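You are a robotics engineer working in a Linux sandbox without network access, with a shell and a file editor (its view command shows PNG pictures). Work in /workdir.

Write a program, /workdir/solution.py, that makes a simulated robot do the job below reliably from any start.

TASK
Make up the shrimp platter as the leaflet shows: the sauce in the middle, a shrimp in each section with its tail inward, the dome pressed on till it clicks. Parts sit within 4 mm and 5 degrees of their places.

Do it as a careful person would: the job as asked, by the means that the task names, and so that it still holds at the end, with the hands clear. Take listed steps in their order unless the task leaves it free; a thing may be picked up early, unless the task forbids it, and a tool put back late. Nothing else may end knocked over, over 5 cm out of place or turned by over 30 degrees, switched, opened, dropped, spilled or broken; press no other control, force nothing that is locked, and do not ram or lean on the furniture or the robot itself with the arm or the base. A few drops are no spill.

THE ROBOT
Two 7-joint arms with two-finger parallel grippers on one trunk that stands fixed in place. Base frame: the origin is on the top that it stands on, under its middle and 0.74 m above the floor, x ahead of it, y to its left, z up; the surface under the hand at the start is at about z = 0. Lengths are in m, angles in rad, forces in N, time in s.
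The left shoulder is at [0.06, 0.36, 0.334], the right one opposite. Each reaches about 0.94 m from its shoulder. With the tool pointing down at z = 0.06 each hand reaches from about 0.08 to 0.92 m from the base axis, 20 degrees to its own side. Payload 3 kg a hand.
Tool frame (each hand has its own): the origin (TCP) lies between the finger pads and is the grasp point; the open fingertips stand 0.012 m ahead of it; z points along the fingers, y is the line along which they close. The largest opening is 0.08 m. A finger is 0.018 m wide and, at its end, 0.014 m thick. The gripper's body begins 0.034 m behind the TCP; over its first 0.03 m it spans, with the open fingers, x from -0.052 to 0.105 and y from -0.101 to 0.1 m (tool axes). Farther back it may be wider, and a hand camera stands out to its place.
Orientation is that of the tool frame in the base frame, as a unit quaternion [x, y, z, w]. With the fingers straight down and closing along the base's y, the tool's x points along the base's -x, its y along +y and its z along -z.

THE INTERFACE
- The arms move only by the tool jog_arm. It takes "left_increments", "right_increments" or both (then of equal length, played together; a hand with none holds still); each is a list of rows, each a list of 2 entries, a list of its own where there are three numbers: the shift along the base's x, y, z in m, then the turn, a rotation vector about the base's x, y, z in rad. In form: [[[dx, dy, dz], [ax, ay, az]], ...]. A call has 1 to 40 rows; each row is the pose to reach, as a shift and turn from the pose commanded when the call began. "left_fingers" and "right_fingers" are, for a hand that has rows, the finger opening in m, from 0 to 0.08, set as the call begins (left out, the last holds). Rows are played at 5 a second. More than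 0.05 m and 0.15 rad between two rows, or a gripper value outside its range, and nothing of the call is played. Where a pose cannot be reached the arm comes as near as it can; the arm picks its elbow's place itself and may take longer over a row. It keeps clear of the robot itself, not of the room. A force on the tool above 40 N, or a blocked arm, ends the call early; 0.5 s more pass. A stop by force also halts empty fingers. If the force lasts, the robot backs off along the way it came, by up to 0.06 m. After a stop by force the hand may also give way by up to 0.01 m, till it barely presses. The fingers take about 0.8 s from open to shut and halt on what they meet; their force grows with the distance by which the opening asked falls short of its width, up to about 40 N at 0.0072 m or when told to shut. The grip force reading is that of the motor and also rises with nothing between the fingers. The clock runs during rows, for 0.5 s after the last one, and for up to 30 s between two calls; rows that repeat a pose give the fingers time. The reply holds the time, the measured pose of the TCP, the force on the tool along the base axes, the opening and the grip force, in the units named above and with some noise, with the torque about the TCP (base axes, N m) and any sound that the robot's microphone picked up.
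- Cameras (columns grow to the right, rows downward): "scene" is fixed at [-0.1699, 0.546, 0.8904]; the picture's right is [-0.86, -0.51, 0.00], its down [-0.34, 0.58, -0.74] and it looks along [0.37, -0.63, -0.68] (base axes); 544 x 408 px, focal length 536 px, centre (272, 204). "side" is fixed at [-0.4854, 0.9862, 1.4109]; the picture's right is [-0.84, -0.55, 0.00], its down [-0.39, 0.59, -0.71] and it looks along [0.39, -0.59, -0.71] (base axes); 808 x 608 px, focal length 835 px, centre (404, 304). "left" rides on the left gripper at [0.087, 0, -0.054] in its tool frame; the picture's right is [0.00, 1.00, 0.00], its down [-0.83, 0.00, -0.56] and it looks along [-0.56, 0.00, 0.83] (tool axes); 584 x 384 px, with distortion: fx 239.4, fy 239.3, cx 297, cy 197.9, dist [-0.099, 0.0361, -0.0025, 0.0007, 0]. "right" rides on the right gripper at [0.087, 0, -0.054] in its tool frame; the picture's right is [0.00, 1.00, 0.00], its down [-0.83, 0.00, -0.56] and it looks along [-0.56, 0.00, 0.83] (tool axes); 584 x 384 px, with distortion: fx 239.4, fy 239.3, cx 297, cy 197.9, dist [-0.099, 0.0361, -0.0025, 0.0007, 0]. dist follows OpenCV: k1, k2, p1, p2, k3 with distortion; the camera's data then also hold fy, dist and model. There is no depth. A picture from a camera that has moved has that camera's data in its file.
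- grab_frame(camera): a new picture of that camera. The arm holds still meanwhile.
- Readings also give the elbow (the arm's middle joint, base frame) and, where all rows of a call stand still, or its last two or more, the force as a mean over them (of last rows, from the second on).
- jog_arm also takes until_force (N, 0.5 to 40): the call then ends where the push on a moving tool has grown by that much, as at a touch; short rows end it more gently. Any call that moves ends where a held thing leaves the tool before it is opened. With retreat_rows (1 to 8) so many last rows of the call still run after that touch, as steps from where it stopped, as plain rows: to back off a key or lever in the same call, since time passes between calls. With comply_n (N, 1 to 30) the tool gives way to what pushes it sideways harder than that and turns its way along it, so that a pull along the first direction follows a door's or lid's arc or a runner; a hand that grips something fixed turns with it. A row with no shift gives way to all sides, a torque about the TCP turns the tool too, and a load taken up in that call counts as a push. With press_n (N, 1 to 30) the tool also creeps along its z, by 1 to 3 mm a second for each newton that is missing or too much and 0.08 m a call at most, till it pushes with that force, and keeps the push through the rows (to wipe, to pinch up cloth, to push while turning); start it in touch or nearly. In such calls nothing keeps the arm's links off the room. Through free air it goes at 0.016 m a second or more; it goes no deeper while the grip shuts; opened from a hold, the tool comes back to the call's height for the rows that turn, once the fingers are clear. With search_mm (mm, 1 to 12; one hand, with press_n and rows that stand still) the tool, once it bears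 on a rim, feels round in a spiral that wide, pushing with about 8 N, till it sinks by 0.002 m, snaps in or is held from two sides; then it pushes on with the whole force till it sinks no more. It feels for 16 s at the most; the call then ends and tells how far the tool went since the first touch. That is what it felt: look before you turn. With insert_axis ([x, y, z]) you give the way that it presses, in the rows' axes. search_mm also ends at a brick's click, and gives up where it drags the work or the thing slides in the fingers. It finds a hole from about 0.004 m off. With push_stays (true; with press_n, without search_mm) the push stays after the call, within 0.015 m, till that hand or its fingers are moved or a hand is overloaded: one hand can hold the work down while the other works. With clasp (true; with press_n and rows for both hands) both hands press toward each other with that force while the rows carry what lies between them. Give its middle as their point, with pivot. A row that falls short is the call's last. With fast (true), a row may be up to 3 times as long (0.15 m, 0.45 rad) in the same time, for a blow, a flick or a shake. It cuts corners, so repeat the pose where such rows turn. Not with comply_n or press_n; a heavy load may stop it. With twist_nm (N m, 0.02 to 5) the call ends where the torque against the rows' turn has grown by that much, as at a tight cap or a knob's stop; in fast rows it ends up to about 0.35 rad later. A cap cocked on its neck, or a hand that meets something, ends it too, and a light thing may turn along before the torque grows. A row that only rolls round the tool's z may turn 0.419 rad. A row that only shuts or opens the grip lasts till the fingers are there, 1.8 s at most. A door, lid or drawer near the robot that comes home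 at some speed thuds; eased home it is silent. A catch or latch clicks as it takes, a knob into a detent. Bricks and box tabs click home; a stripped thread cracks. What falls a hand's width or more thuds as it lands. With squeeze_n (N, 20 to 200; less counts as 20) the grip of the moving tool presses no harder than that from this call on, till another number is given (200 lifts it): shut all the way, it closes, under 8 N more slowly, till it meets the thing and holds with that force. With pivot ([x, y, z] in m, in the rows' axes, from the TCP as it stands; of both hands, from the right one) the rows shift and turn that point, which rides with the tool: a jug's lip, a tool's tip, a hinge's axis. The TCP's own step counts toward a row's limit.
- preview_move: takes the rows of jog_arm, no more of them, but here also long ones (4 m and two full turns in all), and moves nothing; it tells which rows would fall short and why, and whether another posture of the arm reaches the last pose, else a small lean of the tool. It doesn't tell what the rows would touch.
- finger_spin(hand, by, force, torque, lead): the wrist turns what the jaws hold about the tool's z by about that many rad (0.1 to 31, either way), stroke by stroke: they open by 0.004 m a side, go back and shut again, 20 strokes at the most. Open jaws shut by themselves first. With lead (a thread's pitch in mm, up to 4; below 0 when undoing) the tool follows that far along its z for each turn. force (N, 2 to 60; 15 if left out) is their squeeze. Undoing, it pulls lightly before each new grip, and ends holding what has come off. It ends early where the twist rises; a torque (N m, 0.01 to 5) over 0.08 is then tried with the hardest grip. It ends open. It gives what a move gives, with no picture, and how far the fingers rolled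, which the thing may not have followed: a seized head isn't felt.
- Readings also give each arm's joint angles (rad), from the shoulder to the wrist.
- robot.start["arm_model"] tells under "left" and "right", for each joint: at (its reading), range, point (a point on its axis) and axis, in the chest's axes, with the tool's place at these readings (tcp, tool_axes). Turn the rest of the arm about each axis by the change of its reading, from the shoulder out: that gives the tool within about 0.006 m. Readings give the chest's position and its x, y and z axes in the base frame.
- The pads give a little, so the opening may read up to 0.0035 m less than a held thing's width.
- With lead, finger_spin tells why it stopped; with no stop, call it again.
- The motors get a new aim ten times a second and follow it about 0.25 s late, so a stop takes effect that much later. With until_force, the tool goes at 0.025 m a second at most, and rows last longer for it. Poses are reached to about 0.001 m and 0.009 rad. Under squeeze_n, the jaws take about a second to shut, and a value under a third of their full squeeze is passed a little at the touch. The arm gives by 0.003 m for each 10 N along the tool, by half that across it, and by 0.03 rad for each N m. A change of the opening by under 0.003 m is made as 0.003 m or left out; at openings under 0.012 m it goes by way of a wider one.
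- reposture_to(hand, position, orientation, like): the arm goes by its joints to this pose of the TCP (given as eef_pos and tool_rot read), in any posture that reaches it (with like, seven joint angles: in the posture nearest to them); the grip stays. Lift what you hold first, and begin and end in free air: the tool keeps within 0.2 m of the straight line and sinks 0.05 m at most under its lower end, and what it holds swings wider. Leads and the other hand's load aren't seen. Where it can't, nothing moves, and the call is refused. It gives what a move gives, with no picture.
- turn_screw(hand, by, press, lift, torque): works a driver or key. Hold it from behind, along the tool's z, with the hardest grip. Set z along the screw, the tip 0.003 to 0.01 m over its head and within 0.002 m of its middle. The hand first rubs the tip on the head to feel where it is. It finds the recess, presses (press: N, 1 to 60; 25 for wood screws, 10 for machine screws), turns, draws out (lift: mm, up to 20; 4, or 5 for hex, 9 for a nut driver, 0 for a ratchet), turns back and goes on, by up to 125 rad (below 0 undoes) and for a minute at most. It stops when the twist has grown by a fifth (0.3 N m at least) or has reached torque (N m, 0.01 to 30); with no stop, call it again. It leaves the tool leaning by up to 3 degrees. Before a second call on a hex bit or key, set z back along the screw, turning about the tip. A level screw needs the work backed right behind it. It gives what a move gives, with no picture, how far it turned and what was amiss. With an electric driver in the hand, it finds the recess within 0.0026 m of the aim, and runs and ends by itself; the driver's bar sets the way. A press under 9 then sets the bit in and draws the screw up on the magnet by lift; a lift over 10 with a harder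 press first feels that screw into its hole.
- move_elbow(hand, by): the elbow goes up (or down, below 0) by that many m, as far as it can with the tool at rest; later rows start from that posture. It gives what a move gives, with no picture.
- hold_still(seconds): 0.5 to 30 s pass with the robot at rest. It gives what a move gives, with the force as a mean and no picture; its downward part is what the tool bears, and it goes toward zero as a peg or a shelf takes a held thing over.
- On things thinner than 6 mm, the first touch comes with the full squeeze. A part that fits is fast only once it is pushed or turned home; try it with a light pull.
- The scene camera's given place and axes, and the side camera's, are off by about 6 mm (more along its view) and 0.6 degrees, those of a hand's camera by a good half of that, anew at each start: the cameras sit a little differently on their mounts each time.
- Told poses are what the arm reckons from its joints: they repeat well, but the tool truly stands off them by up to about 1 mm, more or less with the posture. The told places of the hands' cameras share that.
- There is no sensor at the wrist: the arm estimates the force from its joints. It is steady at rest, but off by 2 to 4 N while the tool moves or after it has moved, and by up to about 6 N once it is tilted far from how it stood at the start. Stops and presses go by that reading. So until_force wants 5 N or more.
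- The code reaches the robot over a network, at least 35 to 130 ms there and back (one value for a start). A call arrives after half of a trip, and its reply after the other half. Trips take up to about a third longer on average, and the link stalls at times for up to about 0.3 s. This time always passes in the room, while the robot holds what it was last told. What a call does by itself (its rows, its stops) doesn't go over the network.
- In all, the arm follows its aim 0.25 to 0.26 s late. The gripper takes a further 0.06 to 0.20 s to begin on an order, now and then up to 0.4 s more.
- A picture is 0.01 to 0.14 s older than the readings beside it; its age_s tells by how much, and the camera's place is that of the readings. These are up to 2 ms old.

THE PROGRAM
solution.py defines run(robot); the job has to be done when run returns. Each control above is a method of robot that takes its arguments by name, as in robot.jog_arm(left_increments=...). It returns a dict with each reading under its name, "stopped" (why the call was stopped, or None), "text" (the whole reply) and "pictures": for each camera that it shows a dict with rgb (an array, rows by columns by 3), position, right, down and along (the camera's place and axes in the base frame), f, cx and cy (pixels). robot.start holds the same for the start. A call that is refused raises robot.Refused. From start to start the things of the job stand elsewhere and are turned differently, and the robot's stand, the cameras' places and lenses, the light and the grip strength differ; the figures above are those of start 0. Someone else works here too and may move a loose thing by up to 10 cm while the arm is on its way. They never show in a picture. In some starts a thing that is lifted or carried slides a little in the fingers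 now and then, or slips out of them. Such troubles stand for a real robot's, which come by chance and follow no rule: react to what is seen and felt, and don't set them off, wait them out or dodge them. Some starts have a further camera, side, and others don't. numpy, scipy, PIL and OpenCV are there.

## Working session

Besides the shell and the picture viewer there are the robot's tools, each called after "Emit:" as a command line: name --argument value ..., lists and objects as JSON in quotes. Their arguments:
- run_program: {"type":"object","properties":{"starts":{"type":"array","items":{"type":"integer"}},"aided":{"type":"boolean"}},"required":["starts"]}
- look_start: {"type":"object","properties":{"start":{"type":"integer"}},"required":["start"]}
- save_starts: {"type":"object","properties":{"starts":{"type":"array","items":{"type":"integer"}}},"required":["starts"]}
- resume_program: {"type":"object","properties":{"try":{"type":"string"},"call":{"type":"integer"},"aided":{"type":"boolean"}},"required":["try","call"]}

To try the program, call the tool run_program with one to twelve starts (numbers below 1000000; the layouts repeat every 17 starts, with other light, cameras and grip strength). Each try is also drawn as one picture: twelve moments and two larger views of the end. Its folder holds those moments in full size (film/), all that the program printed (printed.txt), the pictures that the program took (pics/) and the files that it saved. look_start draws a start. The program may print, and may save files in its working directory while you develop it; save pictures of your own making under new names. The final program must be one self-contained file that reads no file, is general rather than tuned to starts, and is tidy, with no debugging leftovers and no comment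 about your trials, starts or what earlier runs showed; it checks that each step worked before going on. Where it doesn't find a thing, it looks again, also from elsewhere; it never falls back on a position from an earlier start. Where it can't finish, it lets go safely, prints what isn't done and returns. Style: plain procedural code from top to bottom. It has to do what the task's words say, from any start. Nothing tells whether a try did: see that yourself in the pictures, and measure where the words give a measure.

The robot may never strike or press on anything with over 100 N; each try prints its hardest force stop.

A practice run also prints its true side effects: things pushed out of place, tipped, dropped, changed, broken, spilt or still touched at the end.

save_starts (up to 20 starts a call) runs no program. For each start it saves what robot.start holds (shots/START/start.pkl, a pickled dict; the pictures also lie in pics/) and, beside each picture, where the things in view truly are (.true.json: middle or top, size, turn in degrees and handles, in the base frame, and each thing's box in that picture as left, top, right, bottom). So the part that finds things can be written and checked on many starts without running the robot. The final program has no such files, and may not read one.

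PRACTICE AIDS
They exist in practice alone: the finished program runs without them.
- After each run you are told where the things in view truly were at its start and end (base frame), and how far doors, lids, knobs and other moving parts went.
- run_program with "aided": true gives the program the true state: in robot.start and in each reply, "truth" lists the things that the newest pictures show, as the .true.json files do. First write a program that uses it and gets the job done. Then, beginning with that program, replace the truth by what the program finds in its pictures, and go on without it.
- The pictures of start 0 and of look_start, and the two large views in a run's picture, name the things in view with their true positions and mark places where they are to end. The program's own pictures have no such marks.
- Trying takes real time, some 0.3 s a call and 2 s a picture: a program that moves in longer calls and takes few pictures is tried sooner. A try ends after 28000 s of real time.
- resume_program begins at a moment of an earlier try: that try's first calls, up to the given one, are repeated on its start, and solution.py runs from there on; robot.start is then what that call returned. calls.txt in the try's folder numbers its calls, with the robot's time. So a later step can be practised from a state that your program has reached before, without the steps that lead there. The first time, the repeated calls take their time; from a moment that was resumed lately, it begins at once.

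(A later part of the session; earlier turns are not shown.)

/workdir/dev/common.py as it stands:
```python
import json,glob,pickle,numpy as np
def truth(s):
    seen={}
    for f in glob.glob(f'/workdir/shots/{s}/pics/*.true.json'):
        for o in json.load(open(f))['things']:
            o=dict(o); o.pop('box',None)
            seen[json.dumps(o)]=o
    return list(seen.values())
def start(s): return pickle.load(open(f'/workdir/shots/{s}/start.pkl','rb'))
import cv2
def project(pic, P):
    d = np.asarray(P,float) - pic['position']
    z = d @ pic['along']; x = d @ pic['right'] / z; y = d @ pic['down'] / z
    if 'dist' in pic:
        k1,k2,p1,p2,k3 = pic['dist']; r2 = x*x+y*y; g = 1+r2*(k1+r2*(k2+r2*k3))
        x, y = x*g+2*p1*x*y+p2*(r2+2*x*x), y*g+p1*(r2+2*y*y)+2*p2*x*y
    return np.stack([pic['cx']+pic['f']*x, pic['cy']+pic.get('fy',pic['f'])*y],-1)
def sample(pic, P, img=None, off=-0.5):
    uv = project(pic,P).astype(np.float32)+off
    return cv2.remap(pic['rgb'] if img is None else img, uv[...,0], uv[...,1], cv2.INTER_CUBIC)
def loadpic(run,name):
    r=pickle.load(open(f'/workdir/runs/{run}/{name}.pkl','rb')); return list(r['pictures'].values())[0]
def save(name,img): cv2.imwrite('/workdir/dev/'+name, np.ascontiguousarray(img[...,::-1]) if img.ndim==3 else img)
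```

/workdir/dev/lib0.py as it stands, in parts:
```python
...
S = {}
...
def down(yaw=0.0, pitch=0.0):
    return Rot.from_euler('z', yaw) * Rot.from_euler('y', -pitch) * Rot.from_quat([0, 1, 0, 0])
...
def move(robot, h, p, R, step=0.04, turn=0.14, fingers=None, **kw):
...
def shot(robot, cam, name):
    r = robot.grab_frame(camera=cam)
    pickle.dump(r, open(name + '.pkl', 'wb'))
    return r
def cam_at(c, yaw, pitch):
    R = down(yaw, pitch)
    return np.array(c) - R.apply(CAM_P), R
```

```bash
cd /workdir/runs/004_start3; cut -c1-900 printed.txt | head -44
```

```text
['Refused', '__class__', '__delattr__', '__dict__', '__dir__', '__doc__', '__eq__', '__firstlineno__', '__format__', '__ge__', '__getattr__', '__getattribute__', '__getstate__', '__gt__', '__hash__', '__init__', '__init_subclass__', '__le__', '__lt__', '__module__', '__ne__', '__new__', '__reduce__', '__reduce_ex__', '__repr__', '__setattr__', '__sizeof__', '__static_attributes__', '__str__', '__subclasshook__', '__weakref__', '_answer', '_n', 'start']
PREVIEW right [[0.3, -0.1, 0.2], [0.3, -0.1, 0.02]] 0.17
{'stopped': None, 'text': 'every row is in reach', 'every row is in reach': '', 'pictures': {}}
PREVIEW right [[0.3, -0.1, 0.15], [0.15, -0.16, 0.12], [0.034, -0.186, 0.1], [0.034, -0.186, 0.014]] 0.47
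{'stopped': None, 'text': 'right hand would fall short: row 2, 3, 4 (row 2: joint 4 at its end (1 is at the shoulder); short by 0.057 m and 0.0 rad; no clear posture reaches the last pose from here; it does with the tool turned by [-0.524, 0.0, 0.0] rad about the base axes)', 'right hand would fall short': 'row 2, 3, 4 (row 2: joint 4 at its end (1 is at the shoulder); short by 0.057 m and 0.0 rad; no clear posture reaches the last pose from here; it does with the tool turned by [-0.524, 0.0, 0.0] rad about the base axes)', 'pictures': {}}
PREVIEW left [[0.3, 0.0, 0.2], [0.15, -0.16, 0.12], [0.034, -0.186, 0.1], [0.034, -0.186, 0.014]] 0.55
{'stopped': None, 'text': "left hand would fall short: row 3, 4 (row 3: the arm would meet the robot's body; short by 0.08 m and 0.0 rad; no clear posture reaches the last pose from here)", 'left hand would fall short': "row 3, 4 (row 3: the arm would meet the robot's body; short by 0.08 m and 0.0 rad; no clear posture reaches the last pose from here)", 'pictures': {}}
PREVIEW right [[0.3, -0.1, 0.15], [0.15, -0.1, 0.12], [0.052, -0.107, 0.1], [0.052, -0.107, 0.014]] 0.36
{'stopped': None, 'text': 'right hand would fall short: row 3 (row 3: joint 4 at its end (1 is at the shoulder); short by 0.032 m and 0.0 rad; no clear posture reaches the last pose from here; it does with the tool turned by [0.0, 0.262, 0.0] rad about the base axes)', 'right hand would fall short': 'row 3 (row 3: joint 4 at its end (1 is at the shoulder); short by 0.032 m and 0.0 rad; no clear posture reaches the last pose from here; it does with the tool turned by [0.0, 0.262, 0.0] rad about the base axes)', 'pictures': {}}
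PREVIEW right [[0.3, -0.1, 0.15], [0.15, -0.03, 0.12], [0.101, -0.021, 0.1], [0.101, -0.021, 0.014]] 0.51
{'stopped': None, 'text': "right hand would fall short: row 3, 4 (row 3: the arm would meet the robot's body; short by 0.01 m and 0.0 rad; no clear posture reaches the last pose from here; it does with the tool turned by [0.0, 0.524, 0.0] rad about the base axes)", 'right hand would fall short': "row 3, 4 (row 3: the arm would meet the robot's body; short by 0.01 m and 0.0 rad; no clear posture reaches the last pose from here; it does with the tool turned by [0.0, 0.524, 0.0] rad about the base axes)", 'pictures': {}}
PREVIEW right [[0.3, -0.1, 0.15], [0.15, -0.16, 0.12], [0.034, -0.186, 0.1], [0.034, -0.186, 0.014]] 0.34
{'stopped': None, 'text': 'right hand would fall short: row 2, 3, 4 (row 2: joint 4 at its end (1 is at the shoulder); short by 0.052 m and 0.244 rad; no clear posture reaches the last pose from here; it does with the tool turned by [-0.524, 0.0, 0.0] rad about the base axes)', 'right hand would fall short': 'row 2, 3, 4 (row 2: joint 4 at its end (1 is at the shoulder); short by 0.052 m and 0.244 rad; no clear posture reaches the last pose from here; it does with the tool turned by [-0.524, 0.0, 0.0] rad about the base axes)', 'pictures': {}}
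PREVIEW left [[0.3, 0.0, 0.2], [0.15, -0.16, 0.12], [0.034, -0.186, 0.1], [0.034, -0.186, 0.014]] 0.38
{'stopped': None, 'text': "left hand would fall short: row 2, 3, 4 (row 2: the arm would meet the robot's body; short by 0.053 m and 0.175 rad; no clear posture reaches the last pose from here)", 'left hand would fall short': "row 2, 3, 4 (row 2: the arm would meet the robot's body; short by 0.053 m and 0.175 rad; no clear posture reaches the last pose from here)", 'pictures': {}}
PREVIEW right [[0.3, -0.1, 0.15], [0.15, -0.1, 0.12], [0.052, -0.107, 0.1], [0.052, -0.107, 0.014]] 0.42
{'stopped': None, 'text': 'right hand would fall short: row 3 (row 3: joint 4 at its end (1 is at the shoulder); short by 0.031 m and 0.0 rad; another posture of the arm reaches the last pose)', 'right hand would fall short': 'row 3 (row 3: joint 4 at its end (1 is at the shoulder); short by 0.031 m and 0.0 rad; another posture of the arm reaches the last pose)', 'pictures': {}}
PREVIEW right [[0.3, -0.1, 0.15], [0.15, -0.03, 0.12], [0.101, -0.021, 0.1], [0.101, -0.021, 0.014]] 0.51
{'stopped': None, 'text': "right hand would fall short: row 3, 4 (row 3: the arm would meet the robot's body; short by 0.007 m and 0.0 rad; no clear posture reaches the last pose from here)", 'right hand would fall short': "row 3, 4 (row 3: the arm would meet the robot's body; short by 0.007 m and 0.0 rad; no clear posture reaches the last pose from here)", 'pictures': {}}
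PREVIEW right [[0.3, -0.1, 0.15], [0.15, -0.16, 0.12], [0.034, -0.186, 0.1], [0.034, -0.186, 0.014]] 0.42
{'stopped': None, 'text': 'right hand would fall short: row 2, 3, 4 (row 2: joint 4 at its end (1 is at the shoulder); short by 0.052 m and 0.471 rad; no clear posture reaches the last pose from here; it does with the tool turned by [-0.524, 0.017, 0.0] rad about the base axes)', 'right hand would fall short': 'row 2, 3, 4 (row 2: joint 4 at its end (1 is at the shoulder); short by 0.052 m and 0.471 rad; no clear posture reaches the last pose from here; it does with the tool turned by [-0.524, 0.017, 0.0] rad about the base axes)', 'pictures': {}}
PREVIEW left [[0.3, 0.0, 0.2], [0.15, -0.16, 0.12], [0.034, -0.186, 0.1], [0.034, -0.186, 0.014]] 0.48
{'stopped': None, 'text': "left hand would fall short: row 2, 3, 4 (row 2: the arm would meet the robot's body; short by 0.196 m and 1.309 rad; no clear posture reaches the last pose from here; it does with the tool turned by [-0.524, 0.017, 0.0] rad about the base axes)", 'left hand would fall short': "row 2, 3, 4 (row 2: the arm would meet the robot's body; short by 0.196 m and 1.309 rad; no clear posture reaches the last pose from here; it does with the tool turned by [-0.524, 0.017, 0.0] rad about the base axes)", 'pictures': {}}
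PREVIEW right [[0.3, -0.1, 0.15], [0.15, -0.1, 0.12], [0.052, -0.107, 0.1], [0.052, -0.107, 0.014]] 0.51
{'stopped': None, 'text': 'right hand would fall short: row 3 (row 3: joint 4 at its end (1 is at the shoulder); short by 0.031 m and 0.0 rad; no clear posture reaches the last pose from here; it does with the tool turned by [0.262, -0.017, 0.0] rad about the base axes)', 'right hand would fall short': 'row 3 (row 3: joint 4 at its end (1 is at the shoulder); short by 0.031 m and 0.0 rad; no clear posture reaches the last pose from here; it does with the tool turned by [0.262, -0.017, 0.0] rad about the base axes)', 'pictures': {}}
PREVIEW right [[0.3, -0.1, 0.15], [0.15, -0.03, 0.12], [0.101, -0.021, 0.1], [0.101, -0.021, 0.014]] 0.13
{'stopped': None, 'text': 'every row is in reach', 'every row is in reach': '', 'pictures': {}}
PREVIEW right [[0.3, -0.1, 0.15], [0.15, -0.16, 0.12], [0.034, -0.186, 0.1], [0.034, -0.186, 0.014]] 0.37
{'stopped': None, 'text': 'right hand would fall short: row 2, 3, 4 (row 2: joint 4 at its end (1 is at the shoulder); short by 0.052 m and 0.244 rad; another posture of the arm reaches the last pose)', 'right hand would fall short': 'row 2, 3, 4 (row 2: joint 4 at its end (1 is at the shoulder); short by 0.052 m and 0.244 rad; another posture of the arm reaches the last pose)', 'pictures': {}}
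PREVIEW left [[0.3, 0.0, 0.2], [0.15, -0.16, 0.12], [0.034, -0.186, 0.1], [0.034, -0.186, 0.014]] 0.48
{'stopped': None, 'text': 'left hand would fall short: row 3, 4 (row 3: the arm would meet the other arm; short by 0.035 m and 0.0 rad; another posture of the arm reaches the last pose)', 'left hand would fall short': 'row 3, 4 (row 3: the arm would meet the other arm; short by 0.035 m and 0.0 rad; another posture of the arm reaches the last pose)', 'pictures': {}}
PREVIEW right [[0.3, -0.1, 0.15], [0.15, -0.1, 0.12], [0.052, -0.107, 0.1], [0.052, -0.107, 0.014]] 0.41
{'stopped': None, 'text': 'right hand would fall short: row 3, 4 (row 3: joint 4, 7 at its end (1 is at the shoulder); short by 0.057 m and 0.0 rad; another posture of the arm reaches the last pose)', 'right hand would fall short': 'row 3, 4 (row 3: joint 4, 7 at its end (1 is at the shoulder); short by 0.057 m and 0.0 rad; another posture of the arm reaches the last pose)', 'pictures': {}}
PREVIEW right [[0.3, -0.1, 0.15], [0.15, -0.03, 0.12], [0.101, -0.021, 0.1], [0.101, -0.021, 0.014]] 0.64
{'stopped': None, 'text': "right hand would fall short: row 3, 4 (row 3: the arm would meet the robot's body; short by 0.054 m and 0.0 rad; no clear posture reaches the last pose from here)", 'right hand would fall short': "row 3, 4 (row 3: the arm would meet the robot's body; short by 0.054 m and 0.0 rad; no clear posture reaches the last pose from here)", 'pictures': {}}
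PREVIEW left [[0.284, 0.488, 0.2], [0.284, 0.488, 0.07]] 0.29
{'stopped': None, 'text': 'every row is in reach', 'every row is in reach': '', 'pictures': {}}
move left [0.284 0.488 0.2  ] err [-0.1 -0.4  0. ] [-0.23 -0.23  0.  ] stop None t 3.6 F [2.6, 2.5, 2.1] gap 0.0801 0.1 []
{'stopped': None, 'text': "time: 3.6\nleft_eef_pos: [0.2839, 0.4876, 0.2]\nleft_tool_rot: [0.0, 1.0, -0.002, 0.002]\nleft_force: [2.6, 2.5, 2.1]\nleft_torque: [-0.05, 0.36, 0.08]\nleft_finger_gap: 0.0801\nleft_gripper_force: 0.1\nleft_joint angles: [0.305, -1.23, -1.077, 3.035, -1.044, 1.278, 0.206]\nleft_elbow: [-0.1899, 0.5148, 0.477]\nright_eef_pos: [0.5546, -0.0776, 0.3366]\nright_tool_rot: [-0.001, 1.0, 0.0, 0.002]\nright_force: [0.2, 0.9, -0.5]\nright_torque: [-0.08, -0.01, 0.11]\nright_finger_gap: 0.0801\nright_gripper_force: 0.1\nright_joint angles: [0.442, 0.061, 0.08, 1.981, -0.007, 1.096, 0.522]\nright_elbow: [0.1491, -0.3108, 0.644]\nleft joints allow a turn about the tool's z of: [0.349, -1.745]\nchest position: [0.0001, -0.0002, 0.3341]\nchest axes: [[1.0, -0.0001, 0.0], [0.0001, 1.0, -0.0001], [0.0, 0.0001, 1.0]]", 'time': 3.6, 'left_eef_pos': [0.2839, 0.4876, 0.2], 'left_
move right [ 0.3  -0.1   0.15] err [-0.5 -0.3 -0.6] [ 0.    0.   -0.11] stop None t 5.8 F [2.3, -0.4, 0.2] gap 0.0801 0.1 []
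move right [ 0.15 -0.16  0.12] err [49.2 19.8  9.4] [ 0.11  0.   -0.11] stop None t 8.5 F [1.6, 0.2, -0.5] gap 0.0801 0.0 []
time: 8.5
left_eef_pos: [0.284, 0.4883, 0.2]
left_tool_rot: [-0.001, 1.0, 0.0, 0.0]
```

```bash
cd /workdir; python3 - <<'E'
from PIL import Image
import glob
W=Image.new('RGB',(808*2,608*2))
W.paste(Image.open(sorted(glob.glob('runs/004_start3/pics/*side.png'))[-1]),(0,0))
for k,s in enumerate((7,12,16)): W.paste(Image.open(f'shots/{s}/pics/000_side.png'),(808*((k+1)%2),608*((k+1)//2)))
W.save('dev/m1.png')
E
```

```text
(no output)
```

View /workdir/dev/m1.png

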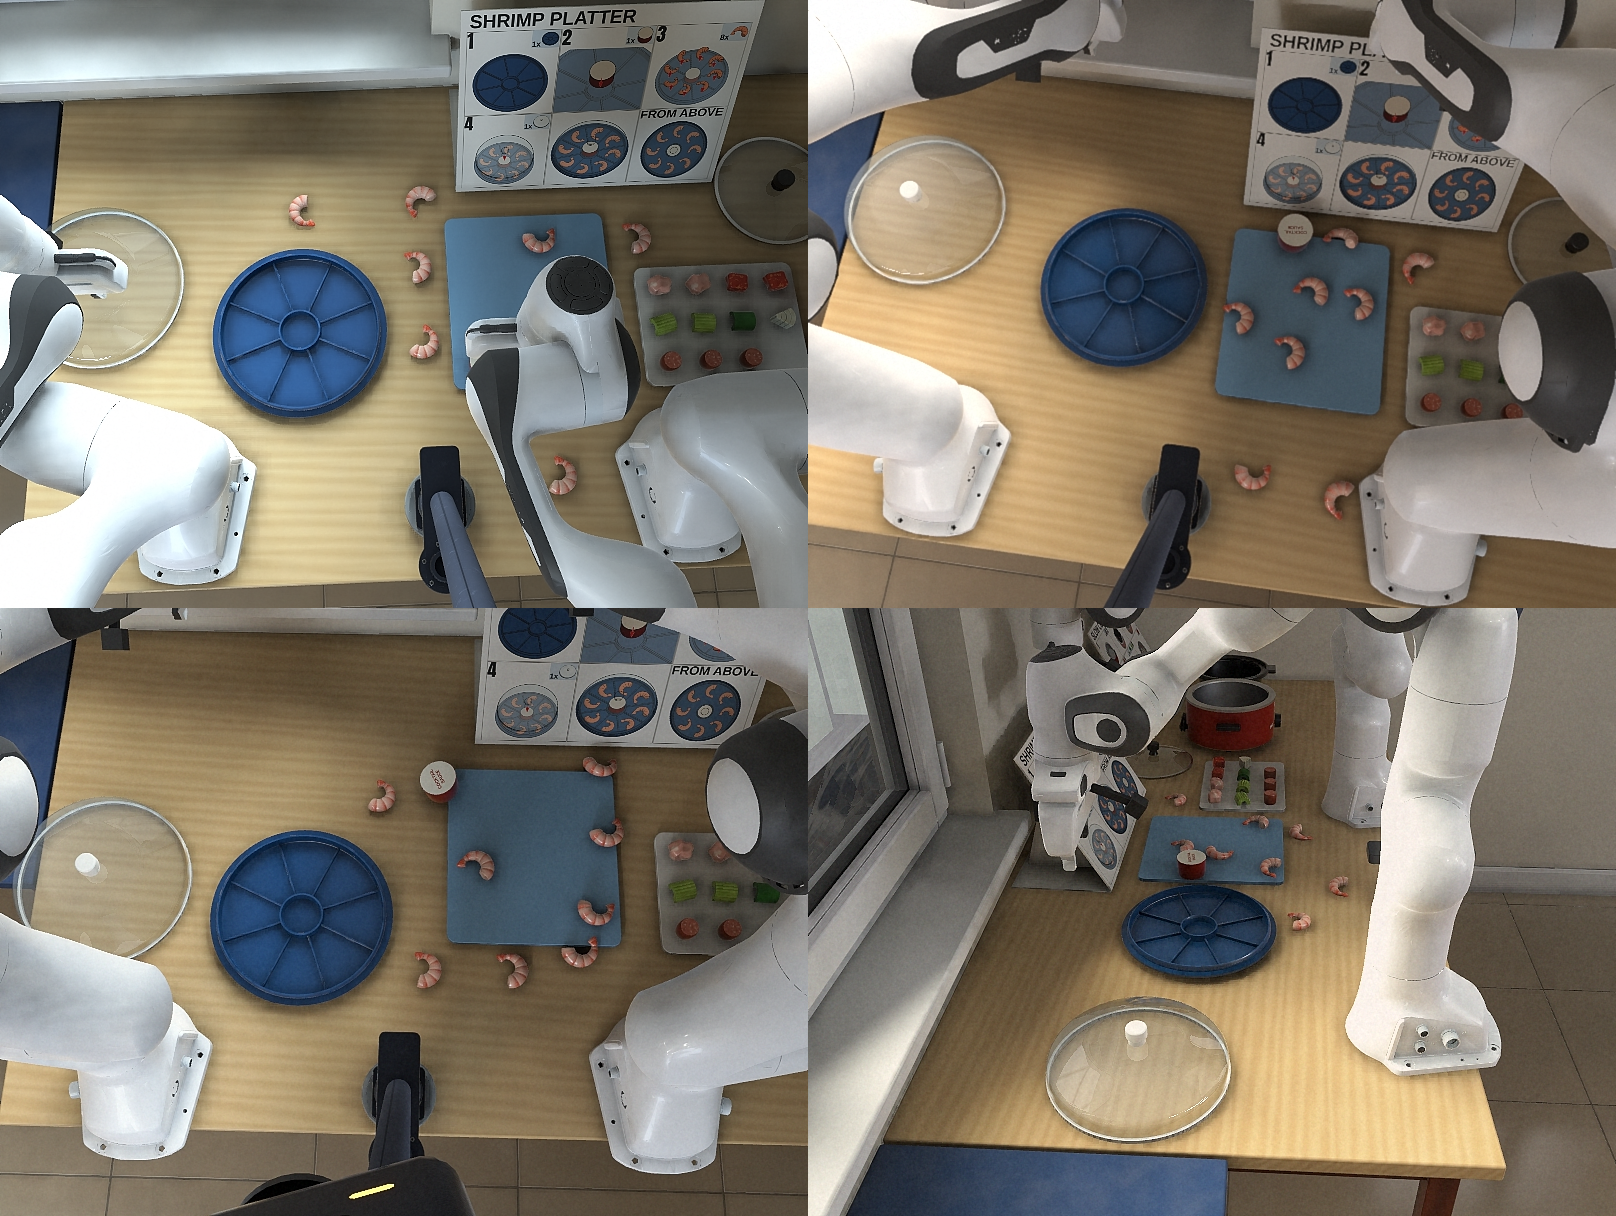

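```bash
cd /workdir; cat dev/lib0.py > solution.py; cat >> solution.py <<'E'
def short(r):
    print('   ', [l for l in r['text'].split('\n') if not any(k in l for k in ('eef_pos','tool_rot','_force','torque','finger_gap','joint angles','elbow','chest','time:','allow a turn'))])
def run(robot):
    S['last'] = robot.start
    T = robot.start['truth']
    g = lambda n: [o for o in T if n in o['name']]
    P = np.array(g('blue shrimp')[0]['centre']); D = np.array(g('dome')[0]['centre']); C = np.array(g('cup')[0]['centre'])
    s = np.array([0.344, -0.156, 0.016])
    move(robot, 'left', [0.45, 0.55, 0.3], down())
    move(robot, 'right', [0.37, -0.2, 0.2], down(-0.5))
    k = 0
    for yaw in np.radians([-70, -25, 20, 65, 110, 155, 200, 235]):
        R = down(yaw)
        move(robot, 'right', s + R.apply([0.03, 0, 0]) * -1 + [0, 0, 0.045], R); shot(robot, 'right', f'sa{k}')
        k += 1
    k = 0
    for yaw in np.radians([200, 110, 20, -70]):
        move(robot, 'right', s + [0, 0, 0.075], down(yaw)); shot(robot, 'right', f'sb{k}')
        move(robot, 'right', *cam_at([s[0], s[1], 0.15], yaw, -0.45)); shot(robot, 'right', f'sc{k}')
        k += 1
    move(robot, 'right', [P[0], P[1]-0.05, 0.2], down(0))
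    k = 0
    for yaw in np.radians([0, 60, 120, 180, 240]):
        R = down(yaw)
        move(robot, 'right', P + R.apply([-0.02, 0, 0]) + [0, 0, 0.17], R); shot(robot, 'right', f'pa{k}')
        move(robot, 'right', P + R.apply([0.02, 0, 0]) + [0, 0, 0.06], R); shot(robot, 'right', f'pb{k}')
        k += 1
    move(robot, 'right', [P[0], P[1], 0.2], down(2))
    move(robot, 'right', [P[0], P[1]-0.1, 0.2], down(1))
    # edge of the platter from low
    move(robot, 'right', P + [0, -0.13, 0.05], down(1.57, 0.15)); shot(robot, 'right', f'pc0')
    move(robot, 'right', P + [0, -0.03, 0.04], down(1.57, 0.0)); shot(robot, 'right', f'pc1')
    move(robot, 'right', P + [0, 0.07, 0.04], down(1.57, 0.0)); shot(robot, 'right', f'pc2')
    move(robot, 'right', P + [0, 0.07, 0.14], down(1.57, 0.0))
    move(robot, 'right', D + [0, -0.14, 0.08], down(1.57, 0.2)); shot(robot, 'right', f'dc0')
    move(robot, 'right', [P[0], P[1]-0.1, 0.2], down(1))
    move(robot, 'right', C + [0, 0, 0.09], down(0)); shot(robot, 'right', f'c0')
    move(robot, 'right', C + [-0.03, 0, 0.05], down(0, 0.2)); shot(robot, 'right', f'c1')
    # grasp the shrimp
    R = down(np.radians(11))
    gp = s + Rot.from_euler('z', 11, degrees=True).apply([0, 0.010, 0])
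    move(robot, 'right', gp + [0, 0, 0.07], R, fingers=0.035); shot(robot, 'right', 'g0')
    r = move(robot, 'right', [gp[0], gp[1], 0.008 + 0.015], R, until_force=6); short(r); shot(robot, 'right', 'g1')
    for f in (0.02, 0.016, 0.013, 0.010):
        r = move(robot, 'right', [gp[0], gp[1], 0.008 + 0.015], R, fingers=f); short(r)
        r = robot.hold_still(seconds=0.7); print(r['right_finger_gap'], r['right_gripper_force'], r['right_force'])
    shot(robot, 'right', 'g2')
    r = move(robot, 'right', [gp[0], gp[1], 0.1], R); short(r); r = shot(robot, 'right', 'g3')
    print([o for o in r['truth'] if 'cooked' in o['name'] and o['centre'][2] > 0.04])
    r = move(robot, 'right', [gp[0], gp[1], 0.008 + 0.015], R, until_force=6); short(r)
    r = move(robot, 'right', [gp[0], gp[1], 0.008 + 0.015], R, fingers=0.025); short(r)
    r = move(robot, 'right', [gp[0], gp[1], 0.1], R); short(r); r = shot(robot, 'right', 'g4')
    move(robot, 'right', [0.4, -0.3, 0.25], down(0))
    k = 0
    for yaw in np.radians([0, -70, -140, 70]):
        move(robot, 'left', D + [0.03, 0, 0.2], down(yaw)); shot(robot, 'left', f'da{k}')
        move(robot, 'left', D + [0.0, 0, 0.09], down(yaw)); shot(robot, 'left', f'db{k}')
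        k += 1
E
```

```text
(no output)
```

Emit:
run_program --starts '[5]' --aided true

```text
start 5: the program ran to its end; ended at 130 s after 107 calls; force stops 0; side effects: ring shrimp broken; picture: runs/005_start5/film.png
truly, at the start (base frame, m): blue shrimp platter middle [0.365, 0.148, 0.012], turned -93.0 degrees; cocktail sauce cup middle [0.44, -0.102, 0.026], turned 82.0 degrees; cooked shrimp middle [0.449, -0.325, 0.008], turned 2.0 degrees; cooked shrimp middle [0.258, -0.175, 0.016], turned -113.0 degrees; cooked shrimp middle [0.238, -0.262, 0.016], turned -65.0 degrees; cooked shrimp middle [0.302, -0.052, 0.016], turned -96.0 degrees; cooked shrimp middle [0.344, -0.156, 0.016], turned 11.0 degrees; cooked shrimp middle [0.338, -0.273, 0.016], turned 83.0 degrees; cooked shrimp middle [0.194, -0.069, 0.014], turned -31.0 degrees; cooked shrimp middle [0.451, -0.207, 0.016], turned -18.0 degrees; clear platter dome middle [0.327, 0.444, 0.042], turned -85.0 degrees; shrimp platter leaflet middle [0.643, -0.197, 0.133], turned -88.0 degrees; chicken piece middle [0.367, -0.36, 0.02], turned -97.0 degrees; chicken piece middle [0.367, -0.421, 0.02], turned -70.0 degrees; celery piece middle [0.306, -0.36, 0.017], turned -75.0 degrees; blue cutting board middle [0.344, -0.159, 0.004], turned -89.0 degrees
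truly, at the end (base frame, m): blue shrimp platter middle [0.365, 0.148, 0.012], turned -93.0 degrees; cocktail sauce cup middle [0.441, -0.101, 0.026], turned 82.0 degrees; cooked shrimp middle [0.449, -0.325, 0.008], turned 2.0 degrees; cooked shrimp middle [0.258, -0.175, 0.016], turned -113.0 degrees; cooked shrimp middle [0.239, -0.261, 0.016], turned -65.0 degrees; cooked shrimp middle [0.302, -0.051, 0.016], turned -96.0 degrees; cooked shrimp middle [0.35, -0.152, 0.016], turned 5.0 degrees; cooked shrimp middle [0.338, -0.273, 0.016], turned 83.0 degrees; cooked shrimp middle [0.194, -0.069, 0.014], turned -31.0 degrees; cooked shrimp middle [0.451, -0.206, 0.016], turned -18.0 degrees; clear platter dome middle [0.327, 0.444, 0.042], turned -85.0 degrees; chicken piece middle [0.367, -0.36, 0.02], turned -97.0 degrees; celery piece middle [0.306, -0.36, 0.017], turned -75.0 degrees; chicken piece middle [0.367, -0.421, 0.02], turned -70.0 degrees; celery piece middle [0.306, -0.421, 0.017], turned -94.0 degrees; sausage piece middle [0.245, -0.36, 0.02], turned -106.0 degrees
r [0.4 0.3 3.7] [-0.42 -0.39 -0.33] stop None t 95.0 F [0.3, -1.9, 14.8] gap 0.0185 17.9 []
    ['left_mean force: [0.7, 1.37, 0.44]', 'right_mean force: [0.34, -2.38, 14.76]']
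0.0185 17.6 [0.1, -1.8, 14.9]
move right [ 0.3421 -0.1462  0.023 ] err [-0.3  0.8  4.4] [-0.33 -0.15  0.14] stop None t 101.9 F [-3.8, -0.1, 16.7] gap 0.0149 16.2 []
    ['left_mean force: [0.78, 1.38, 0.44]', 'right_mean force: [-3.94, -0.41, 16.82]']
0.0149 16.7 [-3.6, -0.2, 16.6]
move right [ 0.3421 -0.1462  0.1   ] err [-0.2  0.2  0.1] [ 0.01 -0.11 -0.33] stop None t 105.2 F [-0.2, 0.2, 0.6] gap 0.0101 0.0 []
    []
[]
move right [ 0.3421 -0.1462  0.023 ] err [-0.5  0.1  8.6] [ 0.01 -0.11 -0.22] stop stopped in row 2 (right hand): the force on the tool changed by as much as was asked; the commanded pose now lies on the row's line, as far along as the tool got t 109.1 F [-0.7, 0.9, 1.0] gap 0.0101 0.6 []
    ["stopped in row 2 (right hand): the force on the tool changed by as much as was asked; the commanded pose now lies on the row's line, as far along as the tool got"]
move right [ 0.3421 -0.1462  0.023 ] err [ 0.5 -0.5  1.9] [-0.23 -0.02  0.25] stop None t 110.4 F [-0.9, -0.9, 6.5] gap 0.0252 0.6 []
    []
move right [ 0.3421 -0.1462  0.1   ] err [ 0.5 -0.  -0.5] [0.11 0.01 0.25] stop None t 111.6 F [0.0, 0.0, 0.7] gap 0.025 0.1 []
    []
move right [ 0.4  -0.3   0.25] err [ 0.  -0.1  0.5] [ 0.   -0.34  0.34] stop None t 113.5 F [0.2, 0.9, 0.1] gap 0.025 0.1 []
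move left [0.357 0.444 0.242] err [-0.5 -0.3 -0.1] [ 0.23 -0.23  0.11] stop None t 114.9 F [0.4, 1.3, 0.7] gap 0.0799 0.0 []
move left [0.327 0.444 0.132] err [ 0.1 -0.5  0.3] [ 0.   -0.11  0.11] stop None t 116.8 F [1.3, 0.6, 0.8] gap 0.0799 0.1 []
move left [0.357 0.444 0.242] err [-0.3 -0.8 -0. ] [-0.07 -0.09 -0.05] stop None t 119.4 F [-1.6, 0.3, -0.9] gap 0.0799 0.1 []
move left [0.327 0.444 0.132] err [ 0.4 -0.3  0.4] [-0.07 -0.09  0.2 ] stop None t 121.3 F [-0.8, 1.6, 0.1] gap 0.0799 0.1 []
move left [0.357 0.444 0.242] err [-0.1 -1.1  0.4] [-0.07 -0.15 -0.38] stop None t 123.8 F [-0.2, 1.7, -1.5] gap 0.0799 0.0 []
move left [0.327 0.444 0.132] err [-0.4 -0.3  0.6] [-0.03 -0.25 -0.12] stop None t 125.7 F [-0.4, 2.4, 0.3] gap 0.0799 0.0 []
move left [0.357 0.444 0.242] err [ -7.4  -1.5 -31. ] [2.600e-01 4.000e-02 4.268e+01] stop None t 129.4 F [-0.9, 2.9, 0.1] gap 0.0799 0.1 []
move left [0.327 0.444 0.132] err [19.5 -3.1 66.3] [2.600e-01 4.000e-02 4.284e+01] stop None t 130.3 F [-0.1, 1.7, 1.4] gap 0.0799 0.1 []
```

```bash
cd /workdir/runs/005_start5; cut -c1-260 printed.txt | sed -n '1,62p' | cut -c1-200; python3 - <<'E'
import sys; sys.path.insert(0,'/workdir/dev')
from common import *
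ims=[loadpic('005_start5',n)['rgb'] for n in ['g0','g1','g2','g3','g4','c0','c1','dc0','pc0','pc1','pc2','db0']]
save('m1.png',np.vstack([np.hstack(ims[i:i+3]) for i in range(0,12,3)]))
E
```

```text
move left [0.45 0.55 0.3 ] err [ 0.   0.  -0.6] [-0.23 -0.11  0.  ] stop None t 2.4 F [0.2, 1.0, -1.4] gap 0.0799 0.1 []
move right [ 0.37 -0.2   0.2 ] err [-0.4 -1.1 -0.5] [ 0.05 -0.25 -0.06] stop None t 4.0 F [0.6, -0.1, 1.4] gap 0.0799 0.1 []
move right [ 0.3543 -0.1842  0.061 ] err [ 0.4 -0.2  0.8] [ 0.19 -0.13 -0.21] stop None t 5.8 F [0.7, -0.5, 0.6] gap 0.0799 0.0 []
move right [ 0.3712 -0.1687  0.061 ] err [-0.1 -0.3  0.1] [ 0.05  0.22 -0.07] stop None t 7.8 F [0.4, 1.0, 0.1] gap 0.0799 0.0 []
move right [ 0.3722 -0.1457  0.061 ] err [ 0.1  0.  -0.2] [-0.15  0.21  0.04] stop None t 9.7 F [0.3, 0.1, 0.5] gap 0.0799 0.1 []
move right [ 0.3567 -0.1288  0.061 ] err [-0.2 -0.5 -0.4] [0.1  0.06 0.25] stop None t 11.7 F [0.7, 0.0, 0.1] gap 0.0799 0.0 []
move right [ 0.3337 -0.1278  0.061 ] err [-0.4 -0.3  0. ] [-0.04 -0.25  0.2 ] stop None t 13.7 F [0.5, 0.6, -0.7] gap 0.0799 0.1 []
move right [ 0.3168 -0.1433  0.061 ] err [ 0.3 -0.8  0.2] [-0.25 -0.06 -0.07] stop None t 15.6 F [0.5, 0.9, -0.2] gap 0.0799 0.0 []
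move right [ 0.3158 -0.1663  0.061 ] err [-0.2 -0.6  0.3] [0.23 0.04 0.28] stop None t 17.6 F [0.5, 1.4, -0.1] gap 0.0799 0.1 []
move right [ 0.3268 -0.1806  0.061 ] err [-0.2 -0.3  0. ] [0.3  0.16 0.03] stop None t 19.3 F [0.2, 1.3, 0.4] gap 0.0799 0.0 []
move right [ 0.344 -0.156  0.091] err [ 0.6 -0.8  0.4] [ 0.09  0.13 -0.3 ] stop None t 21.0 F [-0.5, 1.3, -0.4] gap 0.0799 0.1 []
move right [ 0.2925 -0.1748  0.0635] err [-0.4 -0.7  0.1] [ 0.07 -0.02 -0.13] stop None t 24.2 F [1.1, 1.2, -0.4] gap 0.0799 0.0 []
move right [ 0.344 -0.156  0.091] err [-0.1 -0.5 -0.2] [ 0.23  0.12 -0.21] stop None t 27.4 F [0.0, 0.5, 0.0] gap 0.0799 0.1 []
move right [ 0.3252 -0.1045  0.0635] err [ 0.4 -0.3 -0.3] [ 0.23  0.06 -0.21] stop None t 29.1 F [1.0, 0.4, 0.8] gap 0.0799 0.2 []
move right [ 0.344 -0.156  0.091] err [-0.4 -0.7  0.2] [ 0.07  0.25 -0.19] stop None t 32.3 F [-0.1, 0.7, 1.2] gap 0.0799 0.2 []
move right [ 0.3955 -0.1372  0.0635] err [ 0.4 -0.3 -0.1] [0.21 0.32 0.27] stop None t 33.8 F [0.2, 0.3, 0.7] gap 0.0799 0.0 []
move right [ 0.344 -0.156  0.091] err [-0.2 -0.5  0.3] [ 0.03 -0.16 -0.37] stop None t 37.0 F [-0.4, 0.8, -1.2] gap 0.0799 0.2 []
move right [ 0.3628 -0.2075  0.0635] err [-0.5  0.  -0. ] [0.28 0.1  0.24] stop None t 38.5 F [0.1, 1.4, 0.7] gap 0.0799 0.0 []
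move right [0.365 0.098 0.2  ] err [ 0.4 -0.2 -0.6] [-0.34  0.    0.11] stop None t 41.3 F [0.8, 0.2, 0.0] gap 0.0799 0.0 []
move right [0.385 0.148 0.182] err [-0.8 -0.3 -0.4] [-0.34  0.11  0.  ] stop None t 42.3 F [0.7, 0.3, 0.0] gap 0.0799 0.0 []
move right [0.345 0.148 0.072] err [-0.1 -0.6  0. ] [-0.11  0.   -0.11] stop None t 43.8 F [0.4, 0.6, -0.5] gap 0.0799 0.1 []
move right [0.375  0.1653 0.182 ] err [-0.2 -0.7  0.5] [0.  0.  0.1] stop None t 46.1 F [1.0, 0.1, -0.5] gap 0.0799 0.0 []
move right [0.355  0.1307 0.072 ] err [-0.7 -0.4  0.5] [ 0.1   0.06 -0.25] stop None t 47.5 F [0.9, 0.9, 0.1] gap 0.0799 0.0 []
move right [0.355  0.1653 0.182 ] err [-0.3 -1.   0.2] [-0.37 -0.18  0.1 ] stop None t 49.8 F [-0.6, 0.1, -0.7] gap 0.0799 0.0 []
move right [0.375  0.1307 0.072 ] err [-0.3 -0.3  0. ] [-0.47 -0.13 -0.1 ] stop None t 51.1 F [-0.2, 0.1, -0.2] gap 0.0799 0.2 []
move right [0.345 0.148 0.182] err [ 0.4 -0.5 -0. ] [-0.23 -0.34  0.23] stop None t 53.5 F [0.0, 0.1, 0.7] gap 0.0799 0.0 []
move right [0.385 0.148 0.072] err [-0.4 -0.7 -0.1] [-0. -0.  0.] stop None t 54.8 F [0.0, 1.1, 0.7] gap 0.0799 0.0 []
move right [0.355  0.1307 0.182 ] err [-0.1 -0.7 -0.5] [0.45 0.13 0.1 ] stop None t 57.1 F [1.1, 1.1, 0.4] gap 0.0799 0.0 []
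move right [0.375  0.1653 0.072 ] err [ 0.1 -0.7 -0.6] [-0.06  0.1  -0.25] stop None t 58.5 F [1.0, 0.4, 0.3] gap 0.0799 0.1 []
move right [0.365 0.148 0.2  ] err [-0.3 -0.6  0.3] [ 0.03 -0.16 -0.19] stop None t 62.4 F [-0.5, 0.6, -0.2] gap 0.0799 0.2 []
move right [0.365 0.048 0.2  ] err [ 0.3 -0.8 -0.4] [ 0.1   0.05 -0.07] stop None t 64.7 F [1.1, 0.5, 0.8] gap 0.0799 0.1 []
move right [0.365 0.018 0.062] err [-0.6 -1.1 -0.1] [ 0.   -0.01  0.21] stop None t 66.4 F [-0.2, 0.2, -0.3] gap 0.0799 0.1 []
move right [0.365 0.118 0.052] err [ 0.1 -0.8 -0.1] [-0.41  0.24 -0.12] stop None t 67.8 F [0.3, 0.5, 0.3] gap 0.0799 0.1 []
move right [0.365 0.218 0.052] err [ 0.9 -1.3  0.1] [-0.24  0.08 -0.04] stop None t 69.9 F [0.5, 0.0, -0.2] gap 0.0799 0.1 []
move right [0.365 0.218 0.152] err [ 0.3  0.1 -0.3] [-0.16  0.   -0.04] stop None t 72.0 F [0.1, 0.3, 0.2] gap 0.0799 0.1 []
move right [0.327 0.304 0.122] err [-0.2 -0.4 -0.6] [-0.18  0.26 -0.09] stop None t 73.2 F [0.1, 0.4, -0.2] gap 0.0799 0.1 []
move right [0.365 0.048 0.2  ] err [-0.5 -0.5 -0.4] [0.3  0.16 0.19] stop None t 75.5 F [0.7, 1.2, 0.0] gap 0.0799 0.0 []
move right [ 0.44  -0.102  0.116] err [-0.3 -0.3 -0.6] [ 0.11 -0.11 -0.11] stop None t 77.8 F [0.0, 0.6, 1.1] gap 0.0799 0.0 []
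move right [ 0.41  -0.102  0.076] err [ 0.1 -0.3  0.2] [ 0.02 -0.02 -0.23] stop None t 79.0 F [0.6, 0.7, 0.0] gap 0.0799 0.0 []
move right [ 0.3421 -0.1462  0.086 ] err [-0.3  0.2 -0.3] [ 0.22  0.14 -0.09] stop None t 80.4 F [0.1, 0.5, -0.2] gap 0.0348 0.0 []
move right [ 0.3421 -0.1462  0.023 ] err [ 0.2 -0.4  7.2] [-0.02  0.23  0.02] stop stopped in row 2 (right hand): the force on the tool changed by as much as was asked; the commanded pose now lies on 
    ["stopped in row 2 (right hand): the force on the tool changed by as much as was asked; the commanded pose now lies on the row's line, as far along as the tool got"]
move right [ 0.3421 -0.1462  0.023 ] err [ 0.3 -0.7  3.5] [-0.32 -0.26 -0.22] stop None t 85.2 F [-0.4, -4.1, 12.1] gap 0.0211 4.3 []
    []
0.0211 3.7 [-0.5, -3.5, 11.8]
move right [ 0.3421 -0.1462  0.023 ] err [ 0.4 -0.1  3.7] [-0.2  -0.36 -0.22] stop None t 88.1 F [0.1, -2.9, 14.6] gap 0.019 10.0 []
    ['left_mean force: [0.7, 1.41, 0.5]', 'right_mean force: [0.02, -3.57, 13.73]']
0.019 10.0 [0.3, -2.5, 14.4]
move right [ 0.3421 -0.1462  0.023 ] err [0.4 0.3 3.7] [-0.42 -0.39 -0.33] stop None t 95.0 F [0.3, -1.9, 14.8] gap 0.0185 17.9 []
    ['left_mean force: [0.7, 1.37, 0.44]', 'right_mean force: [0.34, -2.38, 14.76]']
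0.0185 17.6 [0.1, -1.8, 14.9]
move right [ 0.3421 -0.1462  0.023 ] err [-0.3  0.8  4.4] [-0.33 -0.15  0.14] stop None t 101.9 F [-3.8, -0.1, 16.7] gap 0.0149 16.2 []
    ['left_mean force: [0.78, 1.38, 0.44]', 'right_mean force: [-3.94, -0.41, 16.82]']
0.0149 16.7 [-3.6, -0.2, 16.6]
move right [ 0.3421 -0.1462  0.1   ] err [-0.2  0.2  0.1] [ 0.01 -0.11 -0.33] stop None t 105.2 F [-0.2, 0.2, 0.6] gap 0.0101 0.0 []
    []
[]
move right [ 0.3421 -0.1462  0.023 ] err [-0.5  0.1  8.6] [ 0.01 -0.11 -0.22] stop stopped in row 2 (right hand): the force on the tool changed by as much as was asked; the commanded pose now lies on 
    ["stopped in row 2 (right hand): the force on the tool changed by as much as was asked; the commanded pose now lies on the row's line, as far along as the tool got"]
move right [ 0.3421 -0.1462  0.023 ] err [ 0.5 -0.5  1.9] [-0.23 -0.02  0.25] stop None t 110.4 F [-0.9, -0.9, 6.5] gap 0.0252 0.6 []
    []
move right [ 0.3421 -0.1462  0.1   ] err [ 0.5 -0.  -0.5] [0.11 0.01 0.25] stop None t 111.6 F [0.0, 0.0, 0.7] gap 0.025 0.1 []
```

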